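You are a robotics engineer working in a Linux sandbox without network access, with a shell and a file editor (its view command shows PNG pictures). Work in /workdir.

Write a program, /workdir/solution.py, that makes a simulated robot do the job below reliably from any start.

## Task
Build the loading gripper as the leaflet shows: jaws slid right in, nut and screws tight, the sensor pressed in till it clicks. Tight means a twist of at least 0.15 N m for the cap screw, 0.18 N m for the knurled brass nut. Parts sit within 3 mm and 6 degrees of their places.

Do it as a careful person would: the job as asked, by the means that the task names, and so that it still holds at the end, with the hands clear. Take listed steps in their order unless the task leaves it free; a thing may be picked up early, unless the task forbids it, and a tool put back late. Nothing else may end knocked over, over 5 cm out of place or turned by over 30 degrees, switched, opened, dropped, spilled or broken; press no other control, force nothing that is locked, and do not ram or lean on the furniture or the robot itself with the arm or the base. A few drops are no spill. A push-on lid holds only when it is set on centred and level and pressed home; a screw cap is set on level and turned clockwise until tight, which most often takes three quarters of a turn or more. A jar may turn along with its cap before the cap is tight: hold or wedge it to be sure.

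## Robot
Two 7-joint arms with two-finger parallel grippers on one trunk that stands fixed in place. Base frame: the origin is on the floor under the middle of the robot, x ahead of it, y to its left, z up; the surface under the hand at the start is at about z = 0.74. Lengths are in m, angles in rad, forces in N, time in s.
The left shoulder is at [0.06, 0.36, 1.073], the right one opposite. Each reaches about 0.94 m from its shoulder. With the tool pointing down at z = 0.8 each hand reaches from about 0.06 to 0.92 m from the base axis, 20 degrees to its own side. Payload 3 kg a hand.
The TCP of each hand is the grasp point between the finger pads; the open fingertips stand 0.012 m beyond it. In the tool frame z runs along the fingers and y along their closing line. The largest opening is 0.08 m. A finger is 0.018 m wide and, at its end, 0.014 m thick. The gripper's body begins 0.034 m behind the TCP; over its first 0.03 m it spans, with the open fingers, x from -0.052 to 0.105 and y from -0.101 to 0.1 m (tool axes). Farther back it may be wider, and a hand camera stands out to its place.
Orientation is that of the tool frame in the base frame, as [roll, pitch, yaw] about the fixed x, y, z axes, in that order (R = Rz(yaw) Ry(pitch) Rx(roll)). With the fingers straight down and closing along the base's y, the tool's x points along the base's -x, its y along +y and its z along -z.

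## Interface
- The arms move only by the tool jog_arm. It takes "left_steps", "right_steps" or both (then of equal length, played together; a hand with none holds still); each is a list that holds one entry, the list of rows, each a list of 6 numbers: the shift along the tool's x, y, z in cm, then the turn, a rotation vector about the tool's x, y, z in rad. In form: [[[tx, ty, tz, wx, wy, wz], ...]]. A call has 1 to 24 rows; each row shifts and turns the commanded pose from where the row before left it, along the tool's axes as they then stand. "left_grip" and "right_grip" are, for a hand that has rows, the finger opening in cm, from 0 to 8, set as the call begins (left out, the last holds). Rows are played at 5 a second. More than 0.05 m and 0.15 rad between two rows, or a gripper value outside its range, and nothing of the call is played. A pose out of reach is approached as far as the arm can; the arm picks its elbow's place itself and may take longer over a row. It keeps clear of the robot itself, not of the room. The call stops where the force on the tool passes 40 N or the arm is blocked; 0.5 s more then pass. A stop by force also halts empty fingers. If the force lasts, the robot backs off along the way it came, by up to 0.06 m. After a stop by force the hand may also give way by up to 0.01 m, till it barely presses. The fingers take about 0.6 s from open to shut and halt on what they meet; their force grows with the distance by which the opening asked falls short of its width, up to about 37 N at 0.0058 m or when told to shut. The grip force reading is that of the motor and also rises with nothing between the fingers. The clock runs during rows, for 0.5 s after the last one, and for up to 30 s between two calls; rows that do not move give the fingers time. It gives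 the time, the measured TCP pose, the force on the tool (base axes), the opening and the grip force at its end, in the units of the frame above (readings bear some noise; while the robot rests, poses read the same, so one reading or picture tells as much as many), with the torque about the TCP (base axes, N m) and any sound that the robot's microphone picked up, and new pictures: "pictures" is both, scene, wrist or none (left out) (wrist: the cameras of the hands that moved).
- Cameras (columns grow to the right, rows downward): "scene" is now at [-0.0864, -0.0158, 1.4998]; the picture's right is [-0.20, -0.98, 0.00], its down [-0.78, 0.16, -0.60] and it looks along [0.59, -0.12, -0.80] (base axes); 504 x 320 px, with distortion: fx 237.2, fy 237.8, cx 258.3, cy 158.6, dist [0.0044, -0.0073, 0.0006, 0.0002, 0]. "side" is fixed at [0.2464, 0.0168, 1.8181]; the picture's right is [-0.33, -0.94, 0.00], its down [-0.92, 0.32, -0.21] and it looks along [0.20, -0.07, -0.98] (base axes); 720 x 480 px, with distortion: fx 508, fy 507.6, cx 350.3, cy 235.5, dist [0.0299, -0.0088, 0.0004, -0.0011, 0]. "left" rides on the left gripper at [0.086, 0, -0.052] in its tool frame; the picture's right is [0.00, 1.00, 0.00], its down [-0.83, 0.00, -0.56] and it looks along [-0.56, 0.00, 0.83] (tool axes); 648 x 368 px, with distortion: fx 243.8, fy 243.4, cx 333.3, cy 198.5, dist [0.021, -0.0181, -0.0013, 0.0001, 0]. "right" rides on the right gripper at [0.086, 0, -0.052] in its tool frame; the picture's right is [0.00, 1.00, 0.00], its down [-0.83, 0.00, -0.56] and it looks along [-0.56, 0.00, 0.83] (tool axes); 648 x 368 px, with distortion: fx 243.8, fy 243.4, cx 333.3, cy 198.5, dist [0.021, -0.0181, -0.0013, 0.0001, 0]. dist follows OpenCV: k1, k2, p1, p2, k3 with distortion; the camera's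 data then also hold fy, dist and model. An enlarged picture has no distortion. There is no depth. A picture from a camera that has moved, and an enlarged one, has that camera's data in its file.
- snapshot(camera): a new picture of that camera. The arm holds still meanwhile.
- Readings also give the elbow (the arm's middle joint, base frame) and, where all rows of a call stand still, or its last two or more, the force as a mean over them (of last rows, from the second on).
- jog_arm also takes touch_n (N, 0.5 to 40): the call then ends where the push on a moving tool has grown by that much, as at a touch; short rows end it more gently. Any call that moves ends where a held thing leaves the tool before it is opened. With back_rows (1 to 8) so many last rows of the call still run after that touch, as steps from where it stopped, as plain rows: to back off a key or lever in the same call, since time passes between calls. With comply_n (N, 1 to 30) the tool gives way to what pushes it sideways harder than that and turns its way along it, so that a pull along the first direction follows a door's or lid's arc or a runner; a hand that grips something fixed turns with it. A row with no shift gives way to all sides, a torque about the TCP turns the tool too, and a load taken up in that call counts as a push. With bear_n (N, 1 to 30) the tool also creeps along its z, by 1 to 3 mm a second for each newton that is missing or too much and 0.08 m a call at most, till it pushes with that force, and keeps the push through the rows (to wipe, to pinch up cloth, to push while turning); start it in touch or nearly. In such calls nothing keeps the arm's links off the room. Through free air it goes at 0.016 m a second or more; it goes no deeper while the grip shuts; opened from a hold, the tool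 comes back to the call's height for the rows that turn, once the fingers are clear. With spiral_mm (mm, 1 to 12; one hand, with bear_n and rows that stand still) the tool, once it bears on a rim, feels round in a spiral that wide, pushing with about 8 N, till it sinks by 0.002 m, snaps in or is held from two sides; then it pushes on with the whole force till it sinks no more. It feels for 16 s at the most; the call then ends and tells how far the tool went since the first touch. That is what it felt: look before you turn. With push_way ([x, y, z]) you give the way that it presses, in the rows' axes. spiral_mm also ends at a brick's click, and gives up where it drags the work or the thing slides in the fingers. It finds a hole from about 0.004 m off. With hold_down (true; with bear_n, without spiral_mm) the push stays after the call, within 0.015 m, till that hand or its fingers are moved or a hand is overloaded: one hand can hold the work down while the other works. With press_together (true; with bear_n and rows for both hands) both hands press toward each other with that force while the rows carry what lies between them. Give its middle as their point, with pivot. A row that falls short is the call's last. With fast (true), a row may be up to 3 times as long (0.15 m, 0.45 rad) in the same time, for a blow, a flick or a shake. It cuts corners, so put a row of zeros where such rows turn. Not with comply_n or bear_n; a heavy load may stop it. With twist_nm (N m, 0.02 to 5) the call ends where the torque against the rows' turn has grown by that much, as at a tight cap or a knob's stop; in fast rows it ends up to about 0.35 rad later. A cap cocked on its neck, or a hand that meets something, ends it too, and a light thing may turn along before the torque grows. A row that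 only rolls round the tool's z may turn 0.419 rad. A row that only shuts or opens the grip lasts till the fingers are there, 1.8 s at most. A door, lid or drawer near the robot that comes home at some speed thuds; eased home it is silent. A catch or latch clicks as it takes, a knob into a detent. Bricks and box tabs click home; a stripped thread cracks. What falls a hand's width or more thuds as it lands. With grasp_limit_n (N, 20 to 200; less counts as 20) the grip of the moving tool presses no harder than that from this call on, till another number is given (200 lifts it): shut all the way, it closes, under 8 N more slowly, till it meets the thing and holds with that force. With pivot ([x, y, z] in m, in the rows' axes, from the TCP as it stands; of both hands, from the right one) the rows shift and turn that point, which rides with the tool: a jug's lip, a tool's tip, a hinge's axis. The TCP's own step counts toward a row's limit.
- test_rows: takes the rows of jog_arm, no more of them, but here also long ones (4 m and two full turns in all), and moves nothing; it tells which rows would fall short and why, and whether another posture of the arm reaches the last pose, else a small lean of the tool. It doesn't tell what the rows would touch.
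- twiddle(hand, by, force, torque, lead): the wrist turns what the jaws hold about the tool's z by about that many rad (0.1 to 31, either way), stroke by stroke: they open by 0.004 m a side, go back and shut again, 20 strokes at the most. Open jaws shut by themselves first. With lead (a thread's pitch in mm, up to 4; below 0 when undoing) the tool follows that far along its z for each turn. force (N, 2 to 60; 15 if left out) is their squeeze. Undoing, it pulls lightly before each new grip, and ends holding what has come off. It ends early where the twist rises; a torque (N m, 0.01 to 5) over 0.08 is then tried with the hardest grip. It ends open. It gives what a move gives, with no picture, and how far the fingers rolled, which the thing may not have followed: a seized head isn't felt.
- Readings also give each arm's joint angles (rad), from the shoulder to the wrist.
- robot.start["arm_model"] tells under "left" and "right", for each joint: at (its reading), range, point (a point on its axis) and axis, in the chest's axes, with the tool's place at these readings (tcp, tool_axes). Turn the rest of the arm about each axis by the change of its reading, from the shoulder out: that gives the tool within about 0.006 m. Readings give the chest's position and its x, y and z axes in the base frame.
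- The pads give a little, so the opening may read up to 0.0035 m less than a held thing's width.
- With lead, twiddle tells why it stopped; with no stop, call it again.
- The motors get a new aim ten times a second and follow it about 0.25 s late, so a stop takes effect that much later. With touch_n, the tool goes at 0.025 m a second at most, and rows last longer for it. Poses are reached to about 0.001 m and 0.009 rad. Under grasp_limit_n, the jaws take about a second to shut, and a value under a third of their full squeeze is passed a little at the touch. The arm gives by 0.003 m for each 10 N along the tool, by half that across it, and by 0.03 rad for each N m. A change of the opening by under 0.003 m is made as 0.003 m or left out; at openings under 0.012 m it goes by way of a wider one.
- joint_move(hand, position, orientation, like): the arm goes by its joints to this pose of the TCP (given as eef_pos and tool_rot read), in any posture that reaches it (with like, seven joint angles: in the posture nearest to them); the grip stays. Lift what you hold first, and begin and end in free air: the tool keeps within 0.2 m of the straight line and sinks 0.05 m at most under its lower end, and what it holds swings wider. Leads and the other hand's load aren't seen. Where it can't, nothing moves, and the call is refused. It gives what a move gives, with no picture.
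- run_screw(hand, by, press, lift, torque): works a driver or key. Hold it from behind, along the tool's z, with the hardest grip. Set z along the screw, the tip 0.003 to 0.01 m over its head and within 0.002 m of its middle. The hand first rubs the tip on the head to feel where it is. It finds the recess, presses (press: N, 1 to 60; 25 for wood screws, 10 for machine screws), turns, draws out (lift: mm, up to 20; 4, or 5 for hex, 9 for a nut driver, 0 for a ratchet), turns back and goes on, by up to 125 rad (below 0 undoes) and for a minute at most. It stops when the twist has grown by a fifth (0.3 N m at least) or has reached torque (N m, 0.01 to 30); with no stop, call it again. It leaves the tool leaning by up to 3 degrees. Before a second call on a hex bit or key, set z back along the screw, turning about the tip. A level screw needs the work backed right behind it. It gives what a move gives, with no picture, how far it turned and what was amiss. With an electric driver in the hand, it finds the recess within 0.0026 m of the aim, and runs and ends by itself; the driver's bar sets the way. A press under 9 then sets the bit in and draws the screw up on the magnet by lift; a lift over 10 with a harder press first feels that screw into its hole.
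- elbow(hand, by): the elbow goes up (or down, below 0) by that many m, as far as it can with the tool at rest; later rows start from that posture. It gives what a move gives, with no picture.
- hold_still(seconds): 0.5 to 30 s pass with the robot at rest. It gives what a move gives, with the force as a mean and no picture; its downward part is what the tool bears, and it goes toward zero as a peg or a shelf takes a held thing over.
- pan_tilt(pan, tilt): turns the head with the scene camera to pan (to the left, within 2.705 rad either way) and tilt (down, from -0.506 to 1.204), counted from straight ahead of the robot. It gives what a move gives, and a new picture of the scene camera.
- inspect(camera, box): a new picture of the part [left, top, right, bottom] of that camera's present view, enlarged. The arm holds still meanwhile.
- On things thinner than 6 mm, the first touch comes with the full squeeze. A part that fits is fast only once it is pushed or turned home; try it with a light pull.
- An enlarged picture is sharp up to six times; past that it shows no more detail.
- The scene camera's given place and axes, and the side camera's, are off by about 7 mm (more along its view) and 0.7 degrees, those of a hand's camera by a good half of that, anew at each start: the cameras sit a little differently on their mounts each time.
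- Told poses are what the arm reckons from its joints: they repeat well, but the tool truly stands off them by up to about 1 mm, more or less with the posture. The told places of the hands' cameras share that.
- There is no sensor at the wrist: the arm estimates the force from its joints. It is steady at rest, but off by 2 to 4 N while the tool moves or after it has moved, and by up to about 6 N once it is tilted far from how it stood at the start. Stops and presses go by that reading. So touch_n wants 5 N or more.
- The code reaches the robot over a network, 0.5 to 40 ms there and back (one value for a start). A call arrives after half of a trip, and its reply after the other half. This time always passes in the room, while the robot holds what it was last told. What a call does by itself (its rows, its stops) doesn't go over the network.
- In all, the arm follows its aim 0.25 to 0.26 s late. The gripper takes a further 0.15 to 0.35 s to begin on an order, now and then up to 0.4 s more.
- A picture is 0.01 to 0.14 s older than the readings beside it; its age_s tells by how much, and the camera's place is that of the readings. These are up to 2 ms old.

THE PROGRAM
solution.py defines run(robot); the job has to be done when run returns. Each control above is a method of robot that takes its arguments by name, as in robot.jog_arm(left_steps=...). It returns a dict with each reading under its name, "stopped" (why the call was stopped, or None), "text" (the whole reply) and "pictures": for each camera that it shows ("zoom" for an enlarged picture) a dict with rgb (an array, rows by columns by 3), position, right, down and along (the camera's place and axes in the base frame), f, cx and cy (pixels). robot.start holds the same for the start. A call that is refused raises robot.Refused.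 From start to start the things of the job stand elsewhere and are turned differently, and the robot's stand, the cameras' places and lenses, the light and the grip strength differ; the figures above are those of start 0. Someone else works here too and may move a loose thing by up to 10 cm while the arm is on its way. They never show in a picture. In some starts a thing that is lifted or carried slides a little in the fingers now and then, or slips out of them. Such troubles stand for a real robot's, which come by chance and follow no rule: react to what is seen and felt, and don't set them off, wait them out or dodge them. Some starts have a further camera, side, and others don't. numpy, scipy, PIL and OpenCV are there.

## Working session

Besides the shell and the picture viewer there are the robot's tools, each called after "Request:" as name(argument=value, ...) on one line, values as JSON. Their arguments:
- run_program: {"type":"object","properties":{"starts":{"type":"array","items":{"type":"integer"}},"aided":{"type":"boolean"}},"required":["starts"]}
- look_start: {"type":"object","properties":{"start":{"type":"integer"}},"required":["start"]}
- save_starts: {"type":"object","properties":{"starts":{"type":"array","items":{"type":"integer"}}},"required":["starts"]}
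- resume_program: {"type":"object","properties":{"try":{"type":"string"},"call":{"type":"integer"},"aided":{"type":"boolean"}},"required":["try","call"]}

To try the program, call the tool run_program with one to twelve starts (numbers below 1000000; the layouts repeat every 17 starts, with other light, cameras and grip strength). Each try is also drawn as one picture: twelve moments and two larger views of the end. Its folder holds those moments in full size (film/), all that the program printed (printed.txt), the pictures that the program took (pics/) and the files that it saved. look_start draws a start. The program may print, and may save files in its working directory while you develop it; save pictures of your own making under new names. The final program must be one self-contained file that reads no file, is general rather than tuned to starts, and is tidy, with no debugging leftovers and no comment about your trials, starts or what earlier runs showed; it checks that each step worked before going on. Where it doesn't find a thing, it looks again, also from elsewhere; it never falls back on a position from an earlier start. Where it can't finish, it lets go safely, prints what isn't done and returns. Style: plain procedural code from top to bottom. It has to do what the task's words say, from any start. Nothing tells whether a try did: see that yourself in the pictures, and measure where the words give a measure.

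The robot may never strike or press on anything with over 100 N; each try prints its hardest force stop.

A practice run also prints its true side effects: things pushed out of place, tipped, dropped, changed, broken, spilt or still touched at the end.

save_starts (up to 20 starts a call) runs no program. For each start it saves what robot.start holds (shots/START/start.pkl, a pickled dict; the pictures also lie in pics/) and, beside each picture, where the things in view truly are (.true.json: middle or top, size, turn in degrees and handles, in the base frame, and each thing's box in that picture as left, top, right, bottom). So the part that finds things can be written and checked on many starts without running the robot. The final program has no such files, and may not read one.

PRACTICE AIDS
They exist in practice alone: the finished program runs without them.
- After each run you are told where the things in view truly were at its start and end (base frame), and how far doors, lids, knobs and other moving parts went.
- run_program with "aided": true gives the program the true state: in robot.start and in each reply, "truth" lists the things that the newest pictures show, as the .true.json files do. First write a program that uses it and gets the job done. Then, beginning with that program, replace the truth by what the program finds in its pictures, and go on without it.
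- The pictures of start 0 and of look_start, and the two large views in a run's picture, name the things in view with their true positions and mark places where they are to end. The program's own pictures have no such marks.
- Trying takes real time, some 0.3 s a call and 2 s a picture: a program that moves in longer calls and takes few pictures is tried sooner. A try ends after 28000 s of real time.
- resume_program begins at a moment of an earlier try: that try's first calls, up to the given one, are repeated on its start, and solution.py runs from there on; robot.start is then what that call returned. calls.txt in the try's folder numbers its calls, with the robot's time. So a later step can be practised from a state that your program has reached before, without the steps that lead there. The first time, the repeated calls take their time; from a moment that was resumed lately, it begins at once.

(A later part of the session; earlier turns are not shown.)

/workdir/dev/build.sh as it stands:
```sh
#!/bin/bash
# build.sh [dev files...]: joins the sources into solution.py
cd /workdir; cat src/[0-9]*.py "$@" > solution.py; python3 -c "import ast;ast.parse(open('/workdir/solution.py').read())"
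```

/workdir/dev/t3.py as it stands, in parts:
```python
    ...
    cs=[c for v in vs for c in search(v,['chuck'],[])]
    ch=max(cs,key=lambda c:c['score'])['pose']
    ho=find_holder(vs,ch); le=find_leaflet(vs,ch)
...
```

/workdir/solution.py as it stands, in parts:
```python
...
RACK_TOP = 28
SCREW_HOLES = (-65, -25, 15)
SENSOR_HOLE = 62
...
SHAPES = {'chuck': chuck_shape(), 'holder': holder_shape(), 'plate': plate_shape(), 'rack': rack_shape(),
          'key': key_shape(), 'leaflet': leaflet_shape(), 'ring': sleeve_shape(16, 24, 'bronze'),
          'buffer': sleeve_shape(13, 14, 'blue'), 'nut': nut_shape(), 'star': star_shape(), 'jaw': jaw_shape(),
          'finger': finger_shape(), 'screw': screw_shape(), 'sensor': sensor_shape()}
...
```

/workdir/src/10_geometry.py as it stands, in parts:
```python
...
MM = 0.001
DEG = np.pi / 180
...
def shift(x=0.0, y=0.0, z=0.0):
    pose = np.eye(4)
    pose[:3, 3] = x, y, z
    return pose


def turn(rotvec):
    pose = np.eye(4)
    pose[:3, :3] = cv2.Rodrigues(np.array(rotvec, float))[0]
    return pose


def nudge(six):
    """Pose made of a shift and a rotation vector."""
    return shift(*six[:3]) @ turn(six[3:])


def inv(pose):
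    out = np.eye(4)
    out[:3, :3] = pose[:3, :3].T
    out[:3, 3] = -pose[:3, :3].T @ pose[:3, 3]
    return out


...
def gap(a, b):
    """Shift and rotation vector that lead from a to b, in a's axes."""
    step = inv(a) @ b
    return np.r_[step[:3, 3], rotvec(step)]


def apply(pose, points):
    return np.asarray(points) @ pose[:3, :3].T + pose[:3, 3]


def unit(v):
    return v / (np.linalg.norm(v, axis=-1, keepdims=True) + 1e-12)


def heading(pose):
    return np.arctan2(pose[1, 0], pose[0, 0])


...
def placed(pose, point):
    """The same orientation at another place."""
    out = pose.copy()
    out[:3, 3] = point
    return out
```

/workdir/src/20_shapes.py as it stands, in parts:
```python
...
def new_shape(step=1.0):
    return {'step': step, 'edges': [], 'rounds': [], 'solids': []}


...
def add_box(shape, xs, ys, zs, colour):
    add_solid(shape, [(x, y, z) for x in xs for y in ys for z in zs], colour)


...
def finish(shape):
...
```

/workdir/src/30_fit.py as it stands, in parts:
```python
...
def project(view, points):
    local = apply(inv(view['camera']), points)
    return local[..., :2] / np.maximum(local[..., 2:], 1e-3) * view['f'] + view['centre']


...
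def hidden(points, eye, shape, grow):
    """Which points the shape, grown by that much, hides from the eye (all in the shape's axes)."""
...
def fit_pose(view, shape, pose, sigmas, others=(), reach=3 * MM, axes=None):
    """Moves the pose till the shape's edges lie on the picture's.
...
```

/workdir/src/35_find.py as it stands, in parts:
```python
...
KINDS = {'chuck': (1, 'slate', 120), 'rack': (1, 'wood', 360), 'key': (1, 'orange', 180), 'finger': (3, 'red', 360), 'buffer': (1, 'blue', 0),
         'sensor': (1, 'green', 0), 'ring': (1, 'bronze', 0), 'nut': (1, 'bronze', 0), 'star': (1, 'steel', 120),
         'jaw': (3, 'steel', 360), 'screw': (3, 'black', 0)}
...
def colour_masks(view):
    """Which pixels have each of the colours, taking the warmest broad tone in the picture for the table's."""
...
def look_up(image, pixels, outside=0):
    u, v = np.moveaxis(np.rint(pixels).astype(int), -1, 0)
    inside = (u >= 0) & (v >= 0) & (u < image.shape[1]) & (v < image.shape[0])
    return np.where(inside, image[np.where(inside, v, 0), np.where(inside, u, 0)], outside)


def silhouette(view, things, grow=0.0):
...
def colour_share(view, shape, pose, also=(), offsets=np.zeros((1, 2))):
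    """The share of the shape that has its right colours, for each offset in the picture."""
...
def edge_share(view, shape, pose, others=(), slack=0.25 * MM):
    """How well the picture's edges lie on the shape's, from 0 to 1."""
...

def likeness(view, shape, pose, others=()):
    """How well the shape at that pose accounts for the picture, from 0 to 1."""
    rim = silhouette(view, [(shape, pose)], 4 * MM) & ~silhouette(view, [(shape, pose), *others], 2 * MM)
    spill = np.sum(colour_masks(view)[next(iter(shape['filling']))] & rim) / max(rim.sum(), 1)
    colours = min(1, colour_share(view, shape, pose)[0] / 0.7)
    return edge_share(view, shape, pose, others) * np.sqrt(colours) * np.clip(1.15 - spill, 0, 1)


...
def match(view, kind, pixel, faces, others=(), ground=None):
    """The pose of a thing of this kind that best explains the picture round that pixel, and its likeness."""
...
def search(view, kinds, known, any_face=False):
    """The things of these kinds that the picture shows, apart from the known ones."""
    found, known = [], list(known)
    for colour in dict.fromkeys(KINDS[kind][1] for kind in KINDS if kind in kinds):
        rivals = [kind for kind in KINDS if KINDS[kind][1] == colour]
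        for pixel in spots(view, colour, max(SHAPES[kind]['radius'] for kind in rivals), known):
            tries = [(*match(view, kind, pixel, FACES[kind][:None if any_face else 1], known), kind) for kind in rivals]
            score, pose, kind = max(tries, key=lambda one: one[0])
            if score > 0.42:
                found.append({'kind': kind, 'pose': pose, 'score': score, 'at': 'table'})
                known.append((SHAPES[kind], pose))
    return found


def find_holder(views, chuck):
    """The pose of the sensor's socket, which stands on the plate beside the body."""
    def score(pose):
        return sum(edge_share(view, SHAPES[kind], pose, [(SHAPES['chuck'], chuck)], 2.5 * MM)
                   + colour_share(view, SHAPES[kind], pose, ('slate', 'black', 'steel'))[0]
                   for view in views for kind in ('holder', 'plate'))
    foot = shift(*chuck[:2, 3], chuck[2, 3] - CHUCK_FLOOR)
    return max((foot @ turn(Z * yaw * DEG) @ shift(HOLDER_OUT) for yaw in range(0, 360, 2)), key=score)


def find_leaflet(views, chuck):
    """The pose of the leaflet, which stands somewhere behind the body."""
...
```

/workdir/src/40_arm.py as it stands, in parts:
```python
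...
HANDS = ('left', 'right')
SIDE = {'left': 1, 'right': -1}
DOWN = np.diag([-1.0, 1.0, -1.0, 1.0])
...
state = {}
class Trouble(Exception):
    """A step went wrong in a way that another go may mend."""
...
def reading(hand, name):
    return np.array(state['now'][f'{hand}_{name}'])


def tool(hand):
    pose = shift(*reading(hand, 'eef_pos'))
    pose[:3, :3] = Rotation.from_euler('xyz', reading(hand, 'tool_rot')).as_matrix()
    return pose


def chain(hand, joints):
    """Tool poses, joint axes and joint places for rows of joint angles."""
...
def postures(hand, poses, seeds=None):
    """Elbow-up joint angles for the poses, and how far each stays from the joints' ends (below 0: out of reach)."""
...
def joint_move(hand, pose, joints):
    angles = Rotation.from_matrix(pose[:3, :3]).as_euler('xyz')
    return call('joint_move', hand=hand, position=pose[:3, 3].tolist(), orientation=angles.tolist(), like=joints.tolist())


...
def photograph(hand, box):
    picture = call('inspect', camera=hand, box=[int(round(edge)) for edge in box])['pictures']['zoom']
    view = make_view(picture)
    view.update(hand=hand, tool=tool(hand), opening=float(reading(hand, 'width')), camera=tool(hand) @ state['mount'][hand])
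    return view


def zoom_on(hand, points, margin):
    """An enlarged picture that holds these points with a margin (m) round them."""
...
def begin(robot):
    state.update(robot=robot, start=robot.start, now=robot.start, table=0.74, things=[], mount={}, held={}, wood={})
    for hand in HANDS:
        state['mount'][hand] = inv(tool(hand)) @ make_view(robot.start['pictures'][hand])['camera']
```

View /workdir/v/a.png

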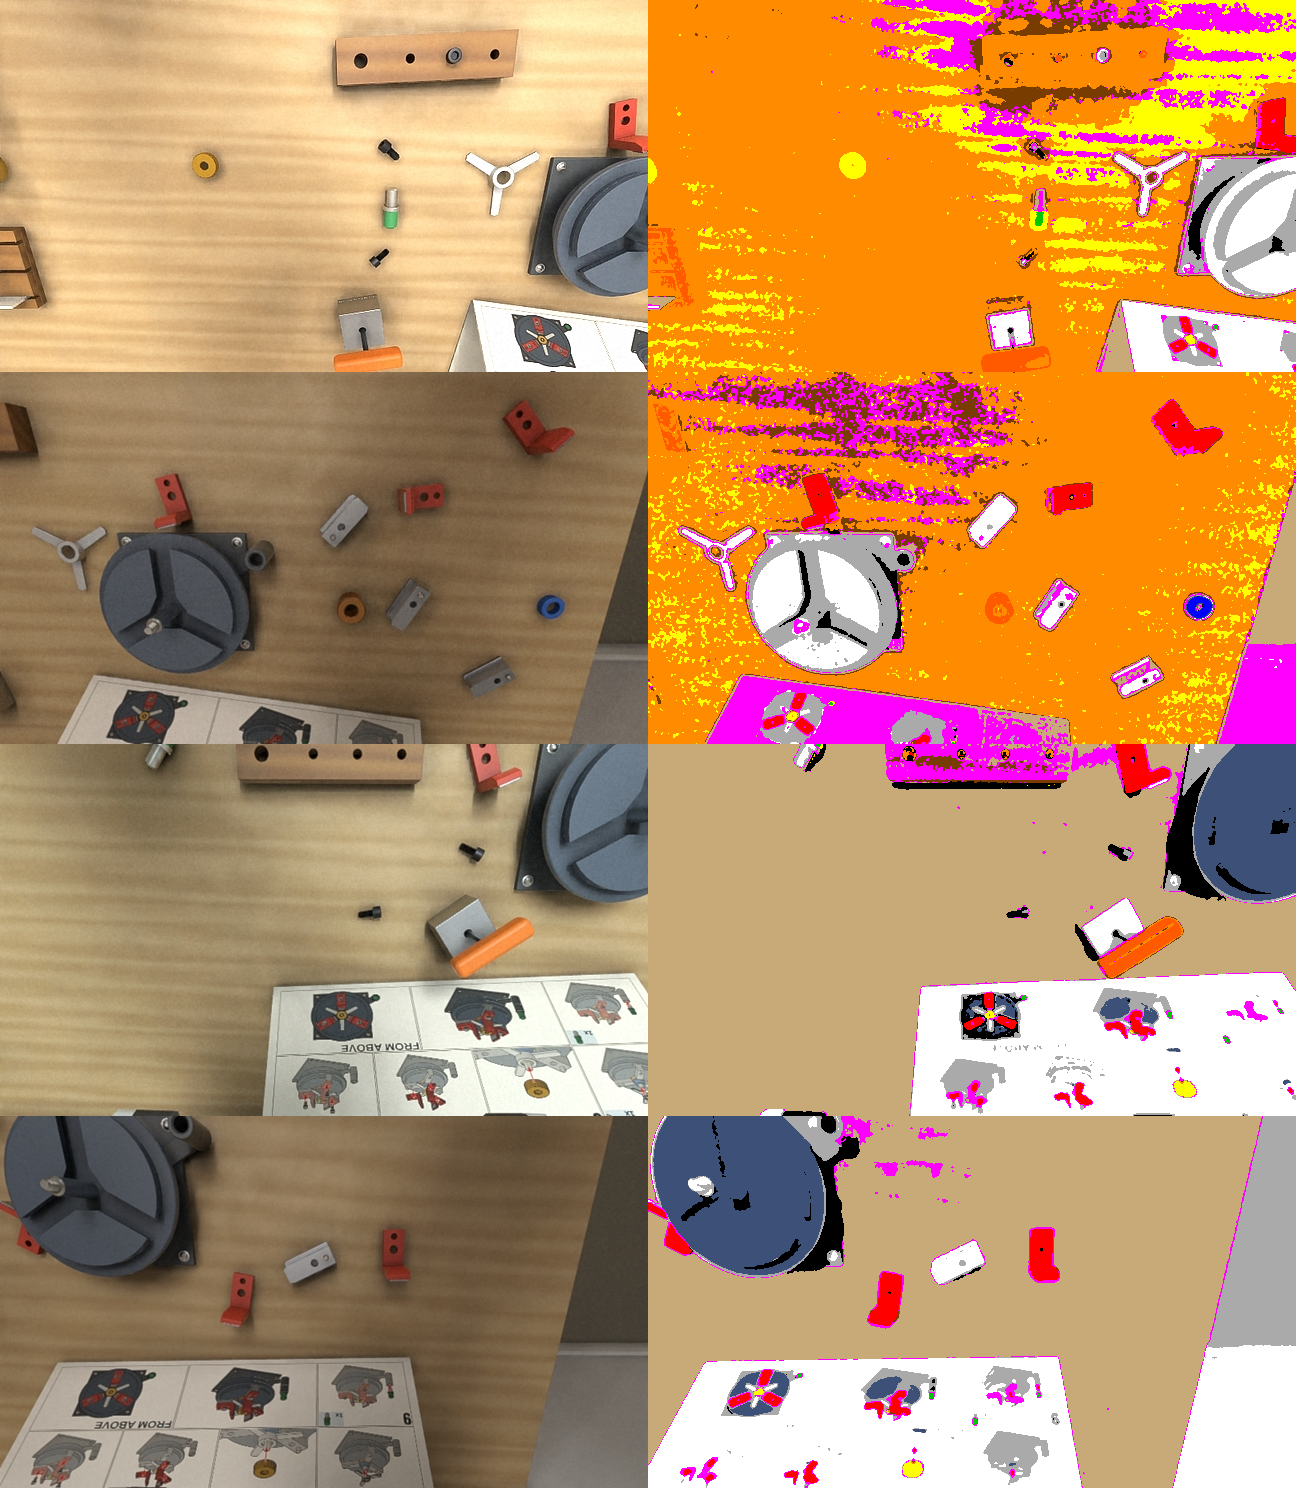

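```bash
cd /workdir && python3 - <<'EOF'
s=open('dev/t3.py').read()
s=s.replace("    ch=max(cs","""    if not cs:
        for v in vs:
            th,px=cv2.minMaxLoc(cv2.distanceTransform(np.uint8(colour_masks(v)['slate']),cv2.DIST_L2,3))[1::2]
            sc,p=match(v,'chuck',np.array(px,float),[-Z]); cs.append(dict(score=sc,pose=p))
    ch=max(cs""")
open('dev/t3.py','w').write(s)
EOF
(python3 dev/t3.py 1 2 3 4 5 6 7 9 10 > v/o1.txt &  python3 dev/t3.py 11 12 13 14 15 16 8 0 > v/o2.txt; wait); cat v/o1.txt v/o2.txt
```

```text
1 [0.71] [ 0.51  -0.022] 59 120 [ 0.138 -0.072] 0 3.7 10.7
2 [0.71] [ 0.508 -0.018] 60 118 [0.186 0.024] -3 3.8 10.4
3 [0.7] [0.614 0.074] 60 120 [0.154 0.012] 0 3.5 7.6
4 [0.68, 0.65] [ 0.557 -0.071] 60 120 [0.178 0.048] 6 3.6 7.0
5 [0.69] [ 0.515 -0.012] 60 120 [ 0.17  -0.012] 9 4.2 11.1
6 [0.63, 0.52] [0.558 0.031] 59 120 [0.178 0.084] 0 4.1 6.6
7 [0.31, 0.76, 0.36, 0.67] [0.655 0.032] 59 120 [0.194 0.   ] 0 4.1 6.0
9 [0.64] [ 0.604 -0.068] 60 120 [ 0.194 -0.072] -3 3.2 7.6
10 [0.68, 0.51] [ 0.508 -0.024] 60 120 [0.154 0.084] -3 4.5 11.4
('buffer', True) 9 [(0.75, 3.0), (0.77, 6.0), (0.77, 9.0), (0.79, 1.0), (0.79, 5.0), (0.79, 7.0), (0.82, 2.0)]
('finger', False) 3 [(0.45, 6.0, 178.0), (0.48, 10.0, 0.0), (0.62, 9.0, 0.0)]
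('finger', True) 27 [(0.66, 3.0), (0.68, 6.0), (0.69, 10.0), (0.72, 1.0), (0.74, 1.0), (0.77, 5.0), (0.9, 2.0)]
('jaw', False) 8 [(0.44, 5.0, 0.0), (0.46, 3.0, -172.0), (0.49, 2.0, 0.0), (0.5, 7.0, 0.0), (0.54, 10.0, 0.0), (0.59, 2.0, 0.0)]
('jaw', True) 27 [(0.67, 3.0), (0.68, 6.0), (0.71, 2.0), (0.71, 3.0), (0.73, 3.0), (0.74, 2.0), (0.9, 4.0)]
('key', False) 3 [(0.74, 1.0, 0.0), (0.75, 1.0, 0.0), (0.76, 9.0, 0.0)]
('key', True) 7 [(0.44, 10.0), (0.64, 6.0), (0.68, 2.0), (0.7, 4.0), (0.77, 3.0), (0.79, 5.0), (0.81, 7.0)]
('nut', False) 1 [(0.47, 3.0, 0.0)]
('nut', True) 9 [(0.0, 5.0), (0.74, 9.0), (0.82, 4.0), (0.87, 2.0), (0.87, 3.0), (0.88, 7.0), (0.92, 6.0)]
('rack', False) 1 [(0.47, 4.0, -179.0)]
('rack', True) 9 [(0.75, 10.0), (0.84, 2.0), (0.84, 4.0), (0.84, 5.0), (0.84, 9.0), (0.87, 1.0), (0.92, 3.0)]
('ring', False) 1 [(0.7, 3.0, 0.0)]
('ring', True) 9 [(0.7, 5.0), (0.72, 10.0), (0.73, 7.0), (0.75, 4.0), (0.75, 6.0), (0.76, 9.0), (0.8, 3.0)]
('screw', False) 90 [(0.73, 3.0, 0.0), (0.74, 2.0, 0.0), (0.76, 3.0, 0.0), (0.78, 1.0, 0.0), (0.79, 7.0, 0.0), (0.85, 5.0, 0.0)]
('screw', True) 27 [(0.0, 10.0), (0.66, 10.0), (0.69, 9.0), (0.73, 5.0), (0.74, 4.0), (0.75, 9.0), (0.93, 3.0)]
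('sensor', True) 9 [(0.0, 2.0), (0.64, 3.0), (0.67, 5.0), (0.69, 6.0), (0.7, 7.0), (0.72, 10.0), (0.81, 1.0)]
('star', False) 2 [(0.47, 10.0, 0.0), (0.48, 4.0, 0.0)]
('star', True) 9 [(0.8, 10.0), (0.88, 1.0), (0.89, 7.0), (0.9, 4.0), (0.9, 5.0), (0.91, 2.0), (0.94, 9.0)]
11 [0.52, 0.55] [ 0.513 -0.029] 59 122 [0.178 0.048] 0 3.4 10.0
12 [0.75] [ 0.607 -0.022] 60 120 [ 0.17  -0.048] -6 3.1 4.1
13 [0.67, 0.66] [0.559 0.03 ] 60 120 [ 0.17  -0.132] 3 3.2 6.3
14 [0.78] [0.605 0.074] 60 120 [ 0.178 -0.084] 3 2.8 8.2
15 [0.69, 0.7] [0.56  0.033] 59 122 [ 0.186 -0.012] 0 4.3 6.0
16 [0.7, 0.67] [0.558 0.035] 59 120 [0.13  0.012] 0 3.8 7.2
8 [0.74] [0.714 0.084] 60 -136 [0.138 0.072] -9 2.9 7.7
0 [0.69, 0.69] [ 0.557 -0.073] 60 118 [0.178 0.   ] 3 3.6 7.2
('buffer', True) 8 [(0.74, 0.0), (0.75, 13.0), (0.76, 11.0), (0.77, 15.0), (0.77, 16.0), (0.79, 8.0), (0.79, 14.0)]
('finger', False) 3 [(0.44, 12.0, 179.0), (0.51, 15.0, -23.0), (0.58, 0.0, 0.0)]
('finger', True) 24 [(0.74, 14.0), (0.77, 12.0), (0.8, 13.0), (0.8, 14.0), (0.81, 14.0), (0.82, 11.0), (0.92, 11.0)]
('jaw', False) 4 [(0.43, 11.0, 0.0), (0.49, 13.0, 0.0), (0.53, 14.0, 0.0), (0.69, 14.0, 178.0)]
('jaw', True) 24 [(0.67, 12.0), (0.68, 8.0), (0.7, 11.0), (0.72, 14.0), (0.73, 12.0), (0.73, 14.0), (0.91, 0.0)]
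('key', False) 3 [(0.64, 13.0, 0.0), (0.68, 14.0, 0.0), (0.73, 8.0, 0.0)]
('key', True) 5 [(0.55, 0.0), (0.67, 11.0), (0.72, 12.0), (0.76, 15.0), (0.79, 16.0), (0.79, 16.0)]
('nut', False) 2 [(0.6, 8.0, 0.0), (0.61, 8.0, 0.0)]
('nut', True) 8 [(0.63, 13.0), (0.77, 11.0), (0.83, 16.0), (0.87, 0.0), (0.87, 8.0), (0.91, 14.0), (0.97, 15.0)]
('rack', False) 1 [(0.61, 8.0, -179.0)]
('rack', True) 8 [(0.71, 11.0), (0.72, 16.0), (0.75, 8.0), (0.81, 14.0), (0.86, 15.0), (0.88, 0.0), (0.89, 12.0)]
('ring', False) 3 [(0.51, 8.0, 0.0), (0.59, 14.0, 0.0), (0.63, 14.0, 0.0)]
('ring', True) 8 [(0.53, 13.0), (0.67, 12.0), (0.71, 16.0), (0.73, 11.0), (0.75, 8.0), (0.77, 0.0), (0.79, 14.0)]
('screw', False) 86 [(0.75, 14.0, 0.0), (0.77, 11.0, 0.0), (0.82, 13.0, 0.0), (0.85, 13.0, 0.0), (0.86, 13.0, 0.0), (0.87, 13.0, 0.0)]
('screw', True) 24 [(0.0, 8.0), (0.0, 16.0), (0.56, 11.0), (0.6, 11.0), (0.67, 13.0), (0.7, 11.0), (0.91, 8.0)]
('sensor', True) 8 [(0.53, 11.0), (0.62, 12.0), (0.65, 13.0), (0.67, 14.0), (0.71, 0.0), (0.72, 8.0), (0.75, 15.0)]
('star', False) 3 [(0.44, 14.0, 0.0), (0.78, 16.0, 0.0), (0.8, 14.0, 0.0)]
('star', True) 8 [(0.78, 16.0), (0.8, 8.0), (0.8, 14.0), (0.84, 13.0), (0.86, 15.0), (0.87, 11.0), (0.93, 0.0)]
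```

View /workdir/v/a.png

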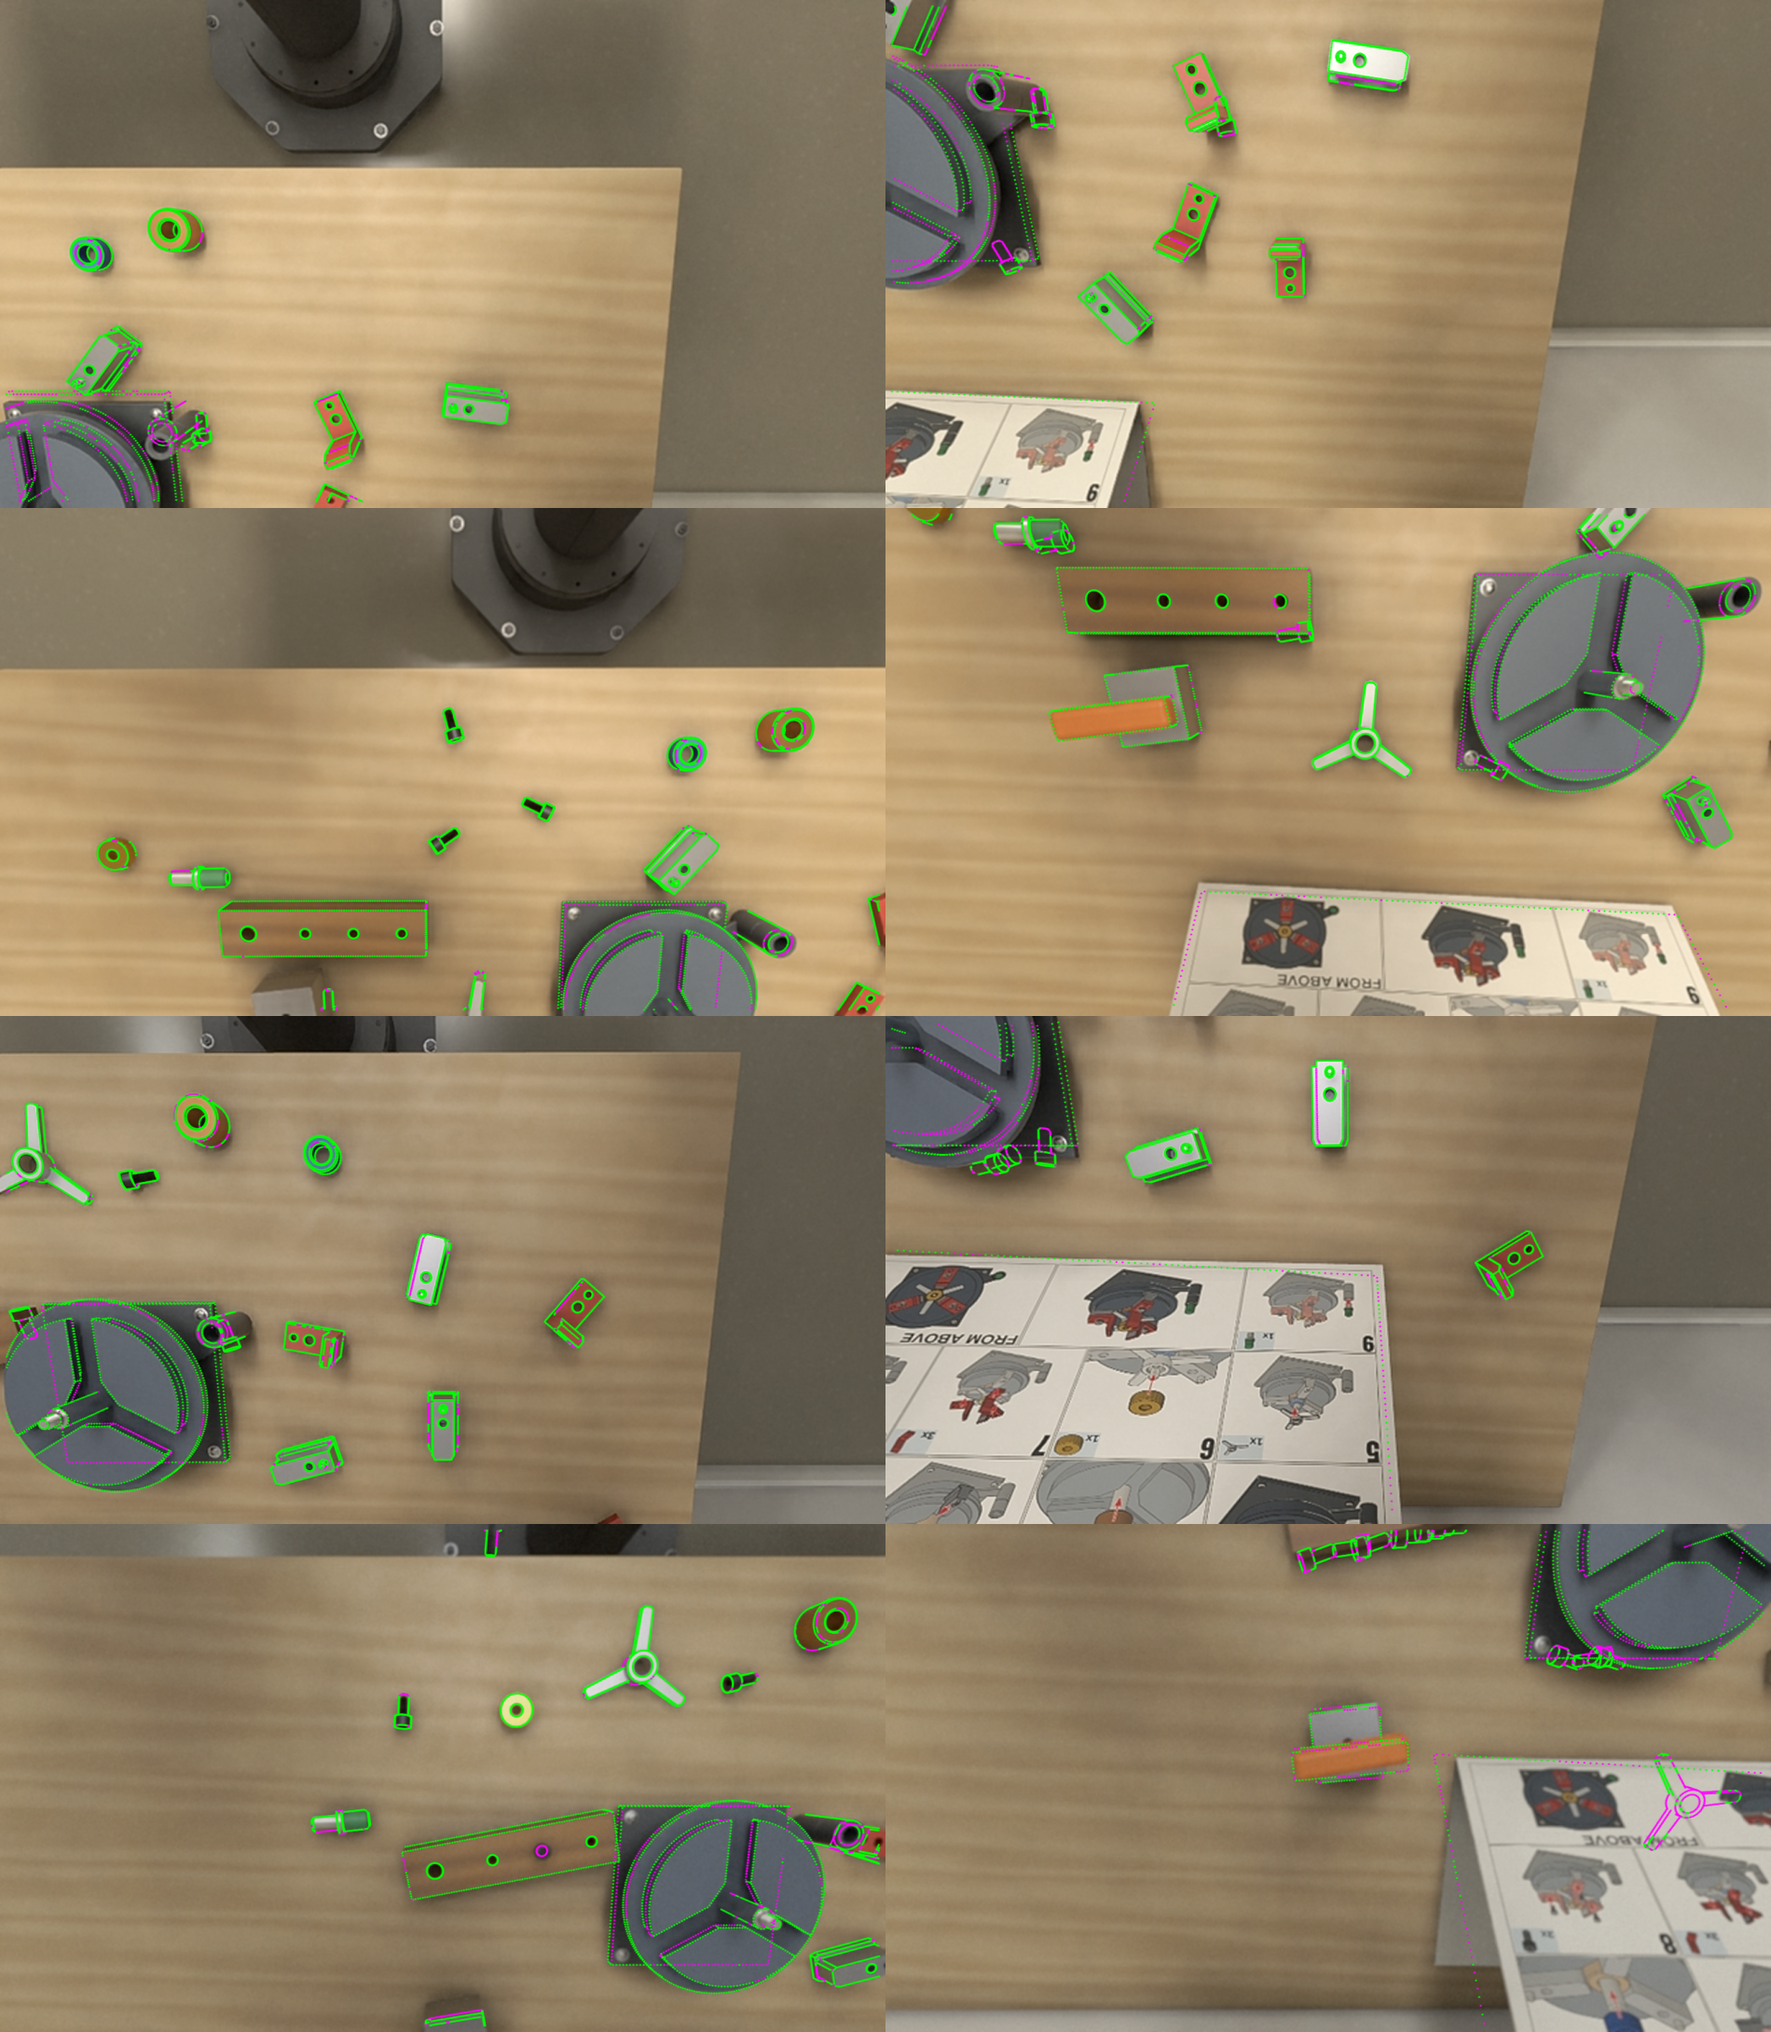

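```bash
cd /workdir && python3 - <<'EOF'
s=open('src/35_find.py').read()
s=s.replace('''def likeness(view, shape, pose, others=()):
    """How well the shape at that pose accounts for the picture, from 0 to 1."""
    rim = silhouette(view, [(shape, pose)], 4 * MM) & ~silhouette(view, [(shape, pose), *others], 2 * MM)
    spill = np.sum(colour_masks(view)[next(iter(shape['filling']))] & rim) / max(rim.sum(), 1)
    colours = min(1, colour_share(view, shape, pose)[0] / 0.7)
    return edge_share(view, shape, pose, others) * np.sqrt(colours) * np.clip(1.15 - spill, 0, 1)
''','''def shown_share(view, shape, pose, others=()):
    """The share of the shape that is in the picture and not behind or inside the others."""
    points = apply(pose, np.vstack(list(shape['filling'].values())))
    pixels = project(view, points)
    shown = (pixels > 3).all(1) & (pixels < np.array(view['rgb'].shape[1::-1]) - 4).all(1)
    for other, at in others:
        shown[shown] = ~hidden(apply(inv(at), points[shown]), apply(inv(at), view['camera'][:3, 3]), other, 0.5 * MM)
    return shown.mean()


def likeness(view, shape, pose, others=()):
    """How well the shape at that pose accounts for the picture, from 0 to 1."""
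    masks, shown = colour_masks(view), shown_share(view, shape, pose, others)
    rim = silhouette(view, [(shape, pose)], 4 * MM) & ~silhouette(view, [(shape, pose), *others], 2 * MM)
    spill = np.sum(masks[next(iter(shape['filling']))] & rim) / max(rim.sum(), 1)
    colours = min(1, colour_share(view, shape, pose)[0] / 0.7 / max(shown, 0.5))
    return edge_share(view, shape, pose, others) * np.sqrt(colours) * np.clip(1.15 - spill, 0, 1) * min(1, 0.1 + shown)


def overlap(a, b):
    """The share of thing a that lies inside thing b."""
    points = apply(inv(b['pose']) @ a['pose'], np.vstack(list(SHAPES[a['kind']]['filling'].values())))
    return np.mean(np.any([(points @ solid['planes'][:, :3].T + solid['planes'][:, 3]).max(1) < 1 * MM
                           for solid in SHAPES[b['kind']]['solids']], axis=0))


def middle_of(thing):
    return apply(thing['pose'], SHAPES[thing['kind']]['middle'])
''')
s=s.replace('''            if score > 0.42:
''','''            if score > 0.45:
''')
s=s.replace('''def find_holder(''','''def rack_seats(kind, rack):
    """The poses of a screw or the sensor standing in the rack."""
    holes, depth = {'screw': (SCREW_HOLES, 17), 'sensor': ((SENSOR_HOLE,), 20)}[kind]
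    return [rack @ shift(x * MM, 0, (RACK_TOP - depth) * MM) for x in holes]


def search_rack(view, rack, known):
    """The screws and the sensor that stand in the rack."""
    found = []
    for kind in ('screw', 'sensor'):
        shape = SHAPES[kind]
        for seat in rack_seats(kind, rack):
            pose = fit_pose(view, shape, seat, [0.5 * MM] * 3 + [0.01, 0.01, 0.001], known, 1.5 * MM)[0]
            masks, top = colour_masks(view), project(view, apply(pose, shape['corners'][shape['corners'][:, 2] > 0.02]))
            top = (4 * top + top.mean(0)) / 5
            score = edge_share(view, shape, pose, known) * (1 - look_up(masks['wood'] | masks['table'], top, 1).mean()) ** 0.5
            if score > 0.4:
                found.append({'kind': kind, 'pose': pose, 'score': score + 0.2, 'at': 'rack'})
    return found


def find_holder(''')
open('src/35_find.py','w').write(s)
EOF
cat > src/45_room.py <<'EOF'


# ---------------------------------------------------------------- keeping clear of things
# The room is a relief in cells of 1 mm, widened by each of the margins; the hand is a cloud of points.

MARGINS = (1, 3, 6, 14)
RELIEF_CORNER, RELIEF_SIZE = np.array([0.0, -0.9]), (1400, 1800)
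HAND_BOXES = [((-22, 22), (-104, 104), (-66, -32)), ((-30, 30), (-104, 104), (-102, -66)), ((-55, -28), (-18, 18), (-84, -44)),
              ((68, 109), (-17, 17), (-84, -46)), ((30, 80), (-17, 17), (-96, -66)), ((-44, 44), (-44, 44), (-200, -102)),
              ((-25, 25), (44, 92), (-152, -108))]


def finger_boxes(inner, outer):
    """The space that the fingers take between two openings (m), in mm."""
    near, far = inner / 2 / MM, outer / 2 / MM
    return [box for side in (-1, 1) for box in (((-9, 9), sorted((side * near, side * (far + 14.5))), (-6, 12)),
                                                ((-11, 11), sorted((side * (near + 6), side * (far + 27))), (-34, -6)))]


def box_points(boxes, step):
    clouds = []
    for box in boxes:
        grid = np.stack(np.meshgrid(*(np.linspace(a, b, int((b - a) / step) + 2) for a, b in box)), -1).reshape(-1, 3)
        clouds.append(grid[(np.isclose(grid, np.min(box, 1)) | np.isclose(grid, np.max(box, 1))).any(1)] * MM)
    return np.vstack(clouds)


PALM_POINTS = np.vstack([box_points(HAND_BOXES[:5], 10), box_points(HAND_BOXES[5:], 22)])


def hand_solid(view):
    """The hand as a thing that hides others in its own camera's picture."""
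    shape = new_shape()
    for box in finger_boxes(view['opening'], view['opening'] + 2 * MM) + HAND_BOXES[:1]:
        add_box(shape, *box, 'black')
    return finish(shape), view['tool']


def relief_patch(thing):
    """The thing's corner cell and its heights over the table in tenths of a mm."""
    if thing.get('patch', (None,))[0] is not thing['pose']:
        shape, pose = SHAPES[thing['kind']], thing['pose']
        spread = (apply(pose, shape['corners'])[:, :2] - RELIEF_CORNER) / MM
        low, high = np.maximum(spread.min(0).astype(int), 0), np.minimum(spread.max(0).astype(int) + 2, RELIEF_SIZE)
        cells = np.stack(np.meshgrid(*map(np.arange, low, high), indexing='ij'), -1) * MM + RELIEF_CORNER - pose[:2, 3]
        heights = np.zeros(cells.shape[:2])
        for solid in shape['solids']:
            normals = solid['planes'][:, :3] @ pose[:3, :3].T
            rise = np.where(np.abs(normals[:, 2]) < 1e-6, 1e-6, normals[:, 2])
            levels = -(cells @ normals[:, :2].T + solid['planes'][:, 3]) / rise
            top, bottom = levels[..., rise > 0].min(-1), levels[..., rise < 0].max(-1)
            heights = np.maximum(heights, np.where(top >= bottom, top + pose[2, 3] - state['table'], 0))
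        thing['patch'] = (pose, low, np.uint16(heights / MM * 10))
    return thing['patch'][1:]


def relief(without=None):
    heights = np.zeros(RELIEF_SIZE, np.uint16)
    for thing in state['things']:
        if thing is not without and thing['at'] != 'hand':
            (i, j), patch = relief_patch(thing)
            window = heights[i:i + patch.shape[0], j:j + patch.shape[1]]
            np.maximum(window, patch, out=window)
    return [cv2.dilate(heights, cv2.getStructuringElement(cv2.MORPH_ELLIPSE, (2 * m + 1, 2 * m + 1))) for m in MARGINS]


def headroom(reliefs, points):
    """How far the lowest of each row of points stays over each of the reliefs."""
    i, j = np.moveaxis(np.clip(np.rint((points[..., :2] - RELIEF_CORNER) / MM).astype(int), 0, np.array(RELIEF_SIZE) - 1), -1, 0)
    return np.stack([(points[..., 2] - state['table'] - heights[i, j] * (MM / 10)).min(-1) for heights in reliefs], -1)


def carried(poses, points):
    return points @ poses[:, :3, :3].transpose(0, 2, 1) + poses[:, None, :3, 3]


def arm_points(hand, joints):
    """Points round the wrist and under the forearm."""
    places = chain(hand, joints)[2]
    balls = np.stack([places[:, 6], places[:, 5], (2 * places[:, 5] + places[:, 3]) / 3], 1)
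    around = 0.07 * unit(np.array([(x, y, z) for x in (-1, 0, 1) for y in (-1, 0, 1) for z in (-1, 0)], float))
    return (balls[:, :, None] + around).reshape(len(joints), -1, 3)


def clear_between(hand, start, end, reliefs):
    """Whether hand, arm and load keep well clear on the way from one posture to another."""
    joints = np.linspace(start, end, 3 + int(np.abs(end - start).max() / 0.04))
    cloud = [PALM_POINTS, box_points(finger_boxes(0, 0.08), 10)]
    if hand in state['held']:
        thing, hold = state['held'][hand]
        cloud.append(apply(hold, SHAPES[thing['kind']]['corners']))
    points = np.concatenate([carried(chain(hand, joints)[0], np.vstack(cloud)), arm_points(hand, joints)], 1)
    room = headroom(reliefs[-1:], points)[:, 0]
    return room.min() >= min(20 * MM, room[0] - 2 * MM, room[-1] - 2 * MM) and room[len(room) // 2] > 8 * MM


def parking(hand):
    return shift(0.36, 0.47 * SIDE[hand], state['table'] + 0.34) @ DOWN


def travel(hand, pose, joints=None):
    """Takes the hand to a pose in free air, over whatever is in the way. The other hand makes room."""
    other = HANDS[hand == 'left']
    if not np.allclose(pose, parking(hand)) and np.linalg.norm(gap(tool(other), parking(other))[:3]) > 0.05:
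        travel(other, parking(other))
    joints, margin = postures(hand, pose[None], None if joints is None else joints[None])
    if margin[0] < 0:
        raise Trouble(f'the {hand} hand cannot reach there')
    reliefs, here, now = relief(), tool(hand), reading(hand, 'joint angles')
    routes = [[]]
    for height, back in ((0.21, 0), (0.28, 0), (0.35, 0), (0.35, 0.12)):
        first, last = (shift(-back, 0, max(0, state['table'] + height - end[2, 3])) @ end for end in (here, pose))
        routes += [[(first, now)], [(last, joints[0])], [(first, now), (last, joints[0])]]
    for route in sorted(routes, key=len):
        stops = [(stop, *postures(hand, stop[None], seed[None])) for stop, seed in route] + [(pose, joints, margin)]
        path = [now] + [angles[0] for _, angles, _ in stops]
        if all(m[0] >= 0 for _, _, m in stops) and all(clear_between(hand, a, b, reliefs) for a, b in zip(path, path[1:])):
            for stop, angles, _ in stops:
                joint_move(hand, stop, angles[0])
            return
    raise Trouble(f'the {hand} hand has no clear way there')
EOF
python3 - <<'EOF'
s=open('/workdir/src/40_arm.py').read()
s=s.replace("""    return call('joint_move', hand=hand, position=pose[:3, 3].tolist(), orientation=angles.tolist(), like=joints.tolist())
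""","""    try:
        reply = call('joint_move', hand=hand, position=pose[:3, 3].tolist(), orientation=angles.tolist(), like=joints.tolist())
    except state['robot'].Refused as refusal:
        raise Trouble(f'a move was refused: {refusal}')
    if np.linalg.norm(gap(tool(hand), pose)[:3]) > 10 * MM:
        raise Trouble(f'a move fell short: {reply["stopped"]}')
""")
open('/workdir/src/40_arm.py','w').write(s)
EOF
cat > src/50_look.py <<'EOF'


# ---------------------------------------------------------------- looking round

WIDE = (130, 35, 535, 265)
SURVEY = [('left', 0.66, 0.25, 12), ('left', 0.47, 0.25, 22), ('right', 0.47, -0.25, 22), ('right', 0.66, -0.25, 12),
          ('right', 0.6, 0.0, 18)]
SECOND_SURVEY = [('left', 0.42, 0.05, 24), ('left', 0.7, 0.1, 25), ('left', 0.56, 0.42, 22), ('right', 0.72, -0.1, 25),
                 ('right', 0.56, -0.42, 22), ('right', 0.38, -0.15, 20)]


def things_of(*kinds, at=None):
    return [thing for thing in state['things'] if thing['kind'] in kinds and at in (None, thing['at'])]


def pose_of(kind):
    return things_of(kind)[0]['pose']


def forget(thing):
    state['things'] = [other for other in state['things'] if other is not thing]


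def screens(view, *without):
    """All that may hide something in this picture, but for the given things."""
    if 'fingers' not in view:
        view['fingers'] = hand_solid(view)
    return [view['fingers']] + [(SHAPES[thing['kind']], where(thing, view)) for thing in state['things']
                                if not any(thing is one for one in without)]


def where(thing, view):
    """The thing's pose; if the picture's hand holds it, as it was when the picture was taken."""
    held = state['held'].get(view['hand'])
    return view['tool'] @ held[1] if held and held[0] is thing else thing['pose']


def overview(stations):
    views = []
    for hand, x, y, pitch in stations:
        travel(hand, shift(x, y, state['table'] + 0.37) @ turn(Y * pitch * DEG) @ DOWN)
        views.append(photograph(hand, WIDE))
    return views


def calibrate(hand, chuck):
    """Looks at the body from several sides and finds from that how the camera sits on the hand."""
    shape, views = SHAPES['chuck'], []
    facing = np.arctan2(chuck['pose'][1, 3] - 0.36 * SIDE[hand], chuck['pose'][0, 3])
    for yaw, tilt, back, up in ((-75, 0, 0, 0.14), (20, 30, 0.04, 0.2), (30, 0, 0, 0.12), (115, 0, 0, 0.14), (160, -18, 0.05, 0.15)):
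        pose = shift(*chuck['pose'][:3, 3]) @ turn(Z * facing) @ shift(-back, 0, up) @ turn(-Z * SIDE[hand] * yaw * DEG) \
            @ turn(Y * tilt * DEG) @ DOWN
        if postures(hand, pose[None])[1][0] > 0.05:
            travel(hand, pose)
            view = zoom_on(hand, apply(chuck['pose'], shape['corners'][shape['corners'][:, 2] >= 0]), 2 * MM)
            others = screens(view, chuck)
            seen = fit_pose(view, shape, chuck['pose'], [6 * MM] * 3 + [0.015] * 3, others, 9 * MM)[0]
            seen, share = fit_pose(view, shape, seen, [3 * MM] * 3 + [0.01] * 3, others, 2 * MM)
            if share > 0.4:
                views.append((view, inv(view['camera']) @ seen @ shift(z=15 * MM)))
    if len(views) < 3:
        raise Trouble(f'the {hand} hand sees too little of the body')
    mount, body = state['mount'][hand], placed(chuck['pose'], [*chuck['pose'][:2, 3], state['table'] + CHUCK_FLOOR])

    def misses(x):
        return np.concatenate([gap(body @ nudge(x[:6]) @ shift(z=15 * MM), view['tool'] @ mount @ nudge(x[6:]) @ seen)
                               / ([0.2 * MM] * 3 + [0.002] * 3) for view, seen in views]
                              + [x / [20 * MM, 20 * MM, 0.7 * MM, 0.004, 0.004, 0.05, 4 * MM, 4 * MM, 4 * MM, 0.01, 0.01, 0.01]])
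    x = least_squares(misses, np.zeros(12), loss='soft_l1', x_scale=1e-3).x
    note('calibrate', hand, x / MM, misses(x)[:-12].reshape(-1, 6).std(0), len(views))
    state['mount'][hand], chuck['pose'] = mount @ nudge(x[6:]), body @ nudge(x[:6])
    return [view for view, _ in views]


def adopt(finds):
    """Takes the best of these finds for things, as long as their kind is short of its number."""
    for find in sorted(finds, key=lambda find: -find['score']):
        near = np.linalg.norm((middle_of(find) - pose_of('chuck')[:3, 3])[:2]) < 0.6
        apart = all(overlap(find, thing) < 0.15 or (find['at'], thing['kind']) == ('rack', 'rack')
                    for thing in state['things'] if thing['at'] != 'hand')
        if near and apart and len(things_of(find['kind'])) < KINDS[find['kind']][0]:
            state['things'].append(find)
            note('found', find['kind'], middle_of(find), round(heading(find['pose']) / DEG), round(find['score'], 2))


def missing():
    return [kind for kind in KINDS if len(things_of(kind)) < KINDS[kind][0]]


def take_stock(views, any_face=False):
    """Finds the things that are missing, the bigger and plainer kinds first."""
    for kinds in (['rack', 'key', 'finger'], ['buffer', 'ring', 'nut', 'star'], ['sensor', 'jaw'], ['screw']):
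        kinds, finds = [kind for kind in kinds if kind in missing()], []
        for view in views if kinds else ():
            finds += [find for find in search(view, kinds, screens(view), any_face) if find['kind'] in kinds]
            for rack in things_of('rack') if {'sensor', 'screw'} & set(kinds) else ():
                finds += [find for find in search_rack(view, rack['pose'], screens(view)) if find['kind'] in kinds]
        adopt(finds)


def survey():
    """Finds the body, calibrates the cameras on it, and finds everything else."""
    views, finds = [], []
    for stations in (SURVEY, SECOND_SURVEY):
        if not finds:
            views += overview(stations)
            finds = [find for view in views for find in search(view, ['chuck'], [])]
    if not finds:
        raise Trouble('the body is nowhere to be seen')
    chuck = dict(max(finds, key=lambda find: find['score']), at='fixed')
    leaflet = {'kind': 'leaflet', 'pose': find_leaflet(views, chuck['pose']), 'at': 'fixed'}
    state['things'] = [chuck, leaflet]
    close = calibrate('right', chuck) + calibrate('left', chuck)
    for view in views + close:
        view['camera'] = view['tool'] @ state['mount'][view['hand']]
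    holder = find_holder(views[-1:] + close, chuck['pose'])
    state['things'] += [{'kind': kind, 'pose': holder, 'at': 'fixed'} for kind in ('holder', 'plate')]
    keep('survey', (views, close))
    take_stock(views)
    if missing():
        take_stock(views + overview(SECOND_SURVEY), any_face=True)
EOF
cat > dev/debug.py <<'EOF'


import pickle, time
np.set_printoptions(precision=3, suppress=True, linewidth=200)
LOG = open('log.txt', 'w')
def note(*a):
    print(f"[{state['now'].get('clock', 0):.0f} c{state.get('calls', 0)}]", *a, file=LOG, flush=True)
def keep(name, data):
    if name == 'survey':
        data = [[{k: v for k, v in w.items() if k in ('rgb', 'camera', 'f', 'centre', 'hand', 'tool', 'opening', 'told', 'noise')} for w in vs] for vs in data]
    pickle.dump((data, {k: v for k, v in state.items() if k not in ('robot', 'now')}, list(TRUTH.values())), open(name + '.pkl', 'wb'))
TRUTH = {}
plain_call = call
def call(name, **a):
    r = plain_call(name, **a); state['calls'] = state.get('calls', 0) + 1
    for t in r.get('truth', []): TRUTH[(t['name'], tuple(t['centre']))] = t
    return r
EOF
cat > dev/e3.py <<'EOF'
def run(robot):
    begin(robot)
    survey()
    note('missing',missing(),time.process_time())
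    print(missing())
EOF
dev/build.sh dev/debug.py dev/e3.py
```

```text
(no output)
```

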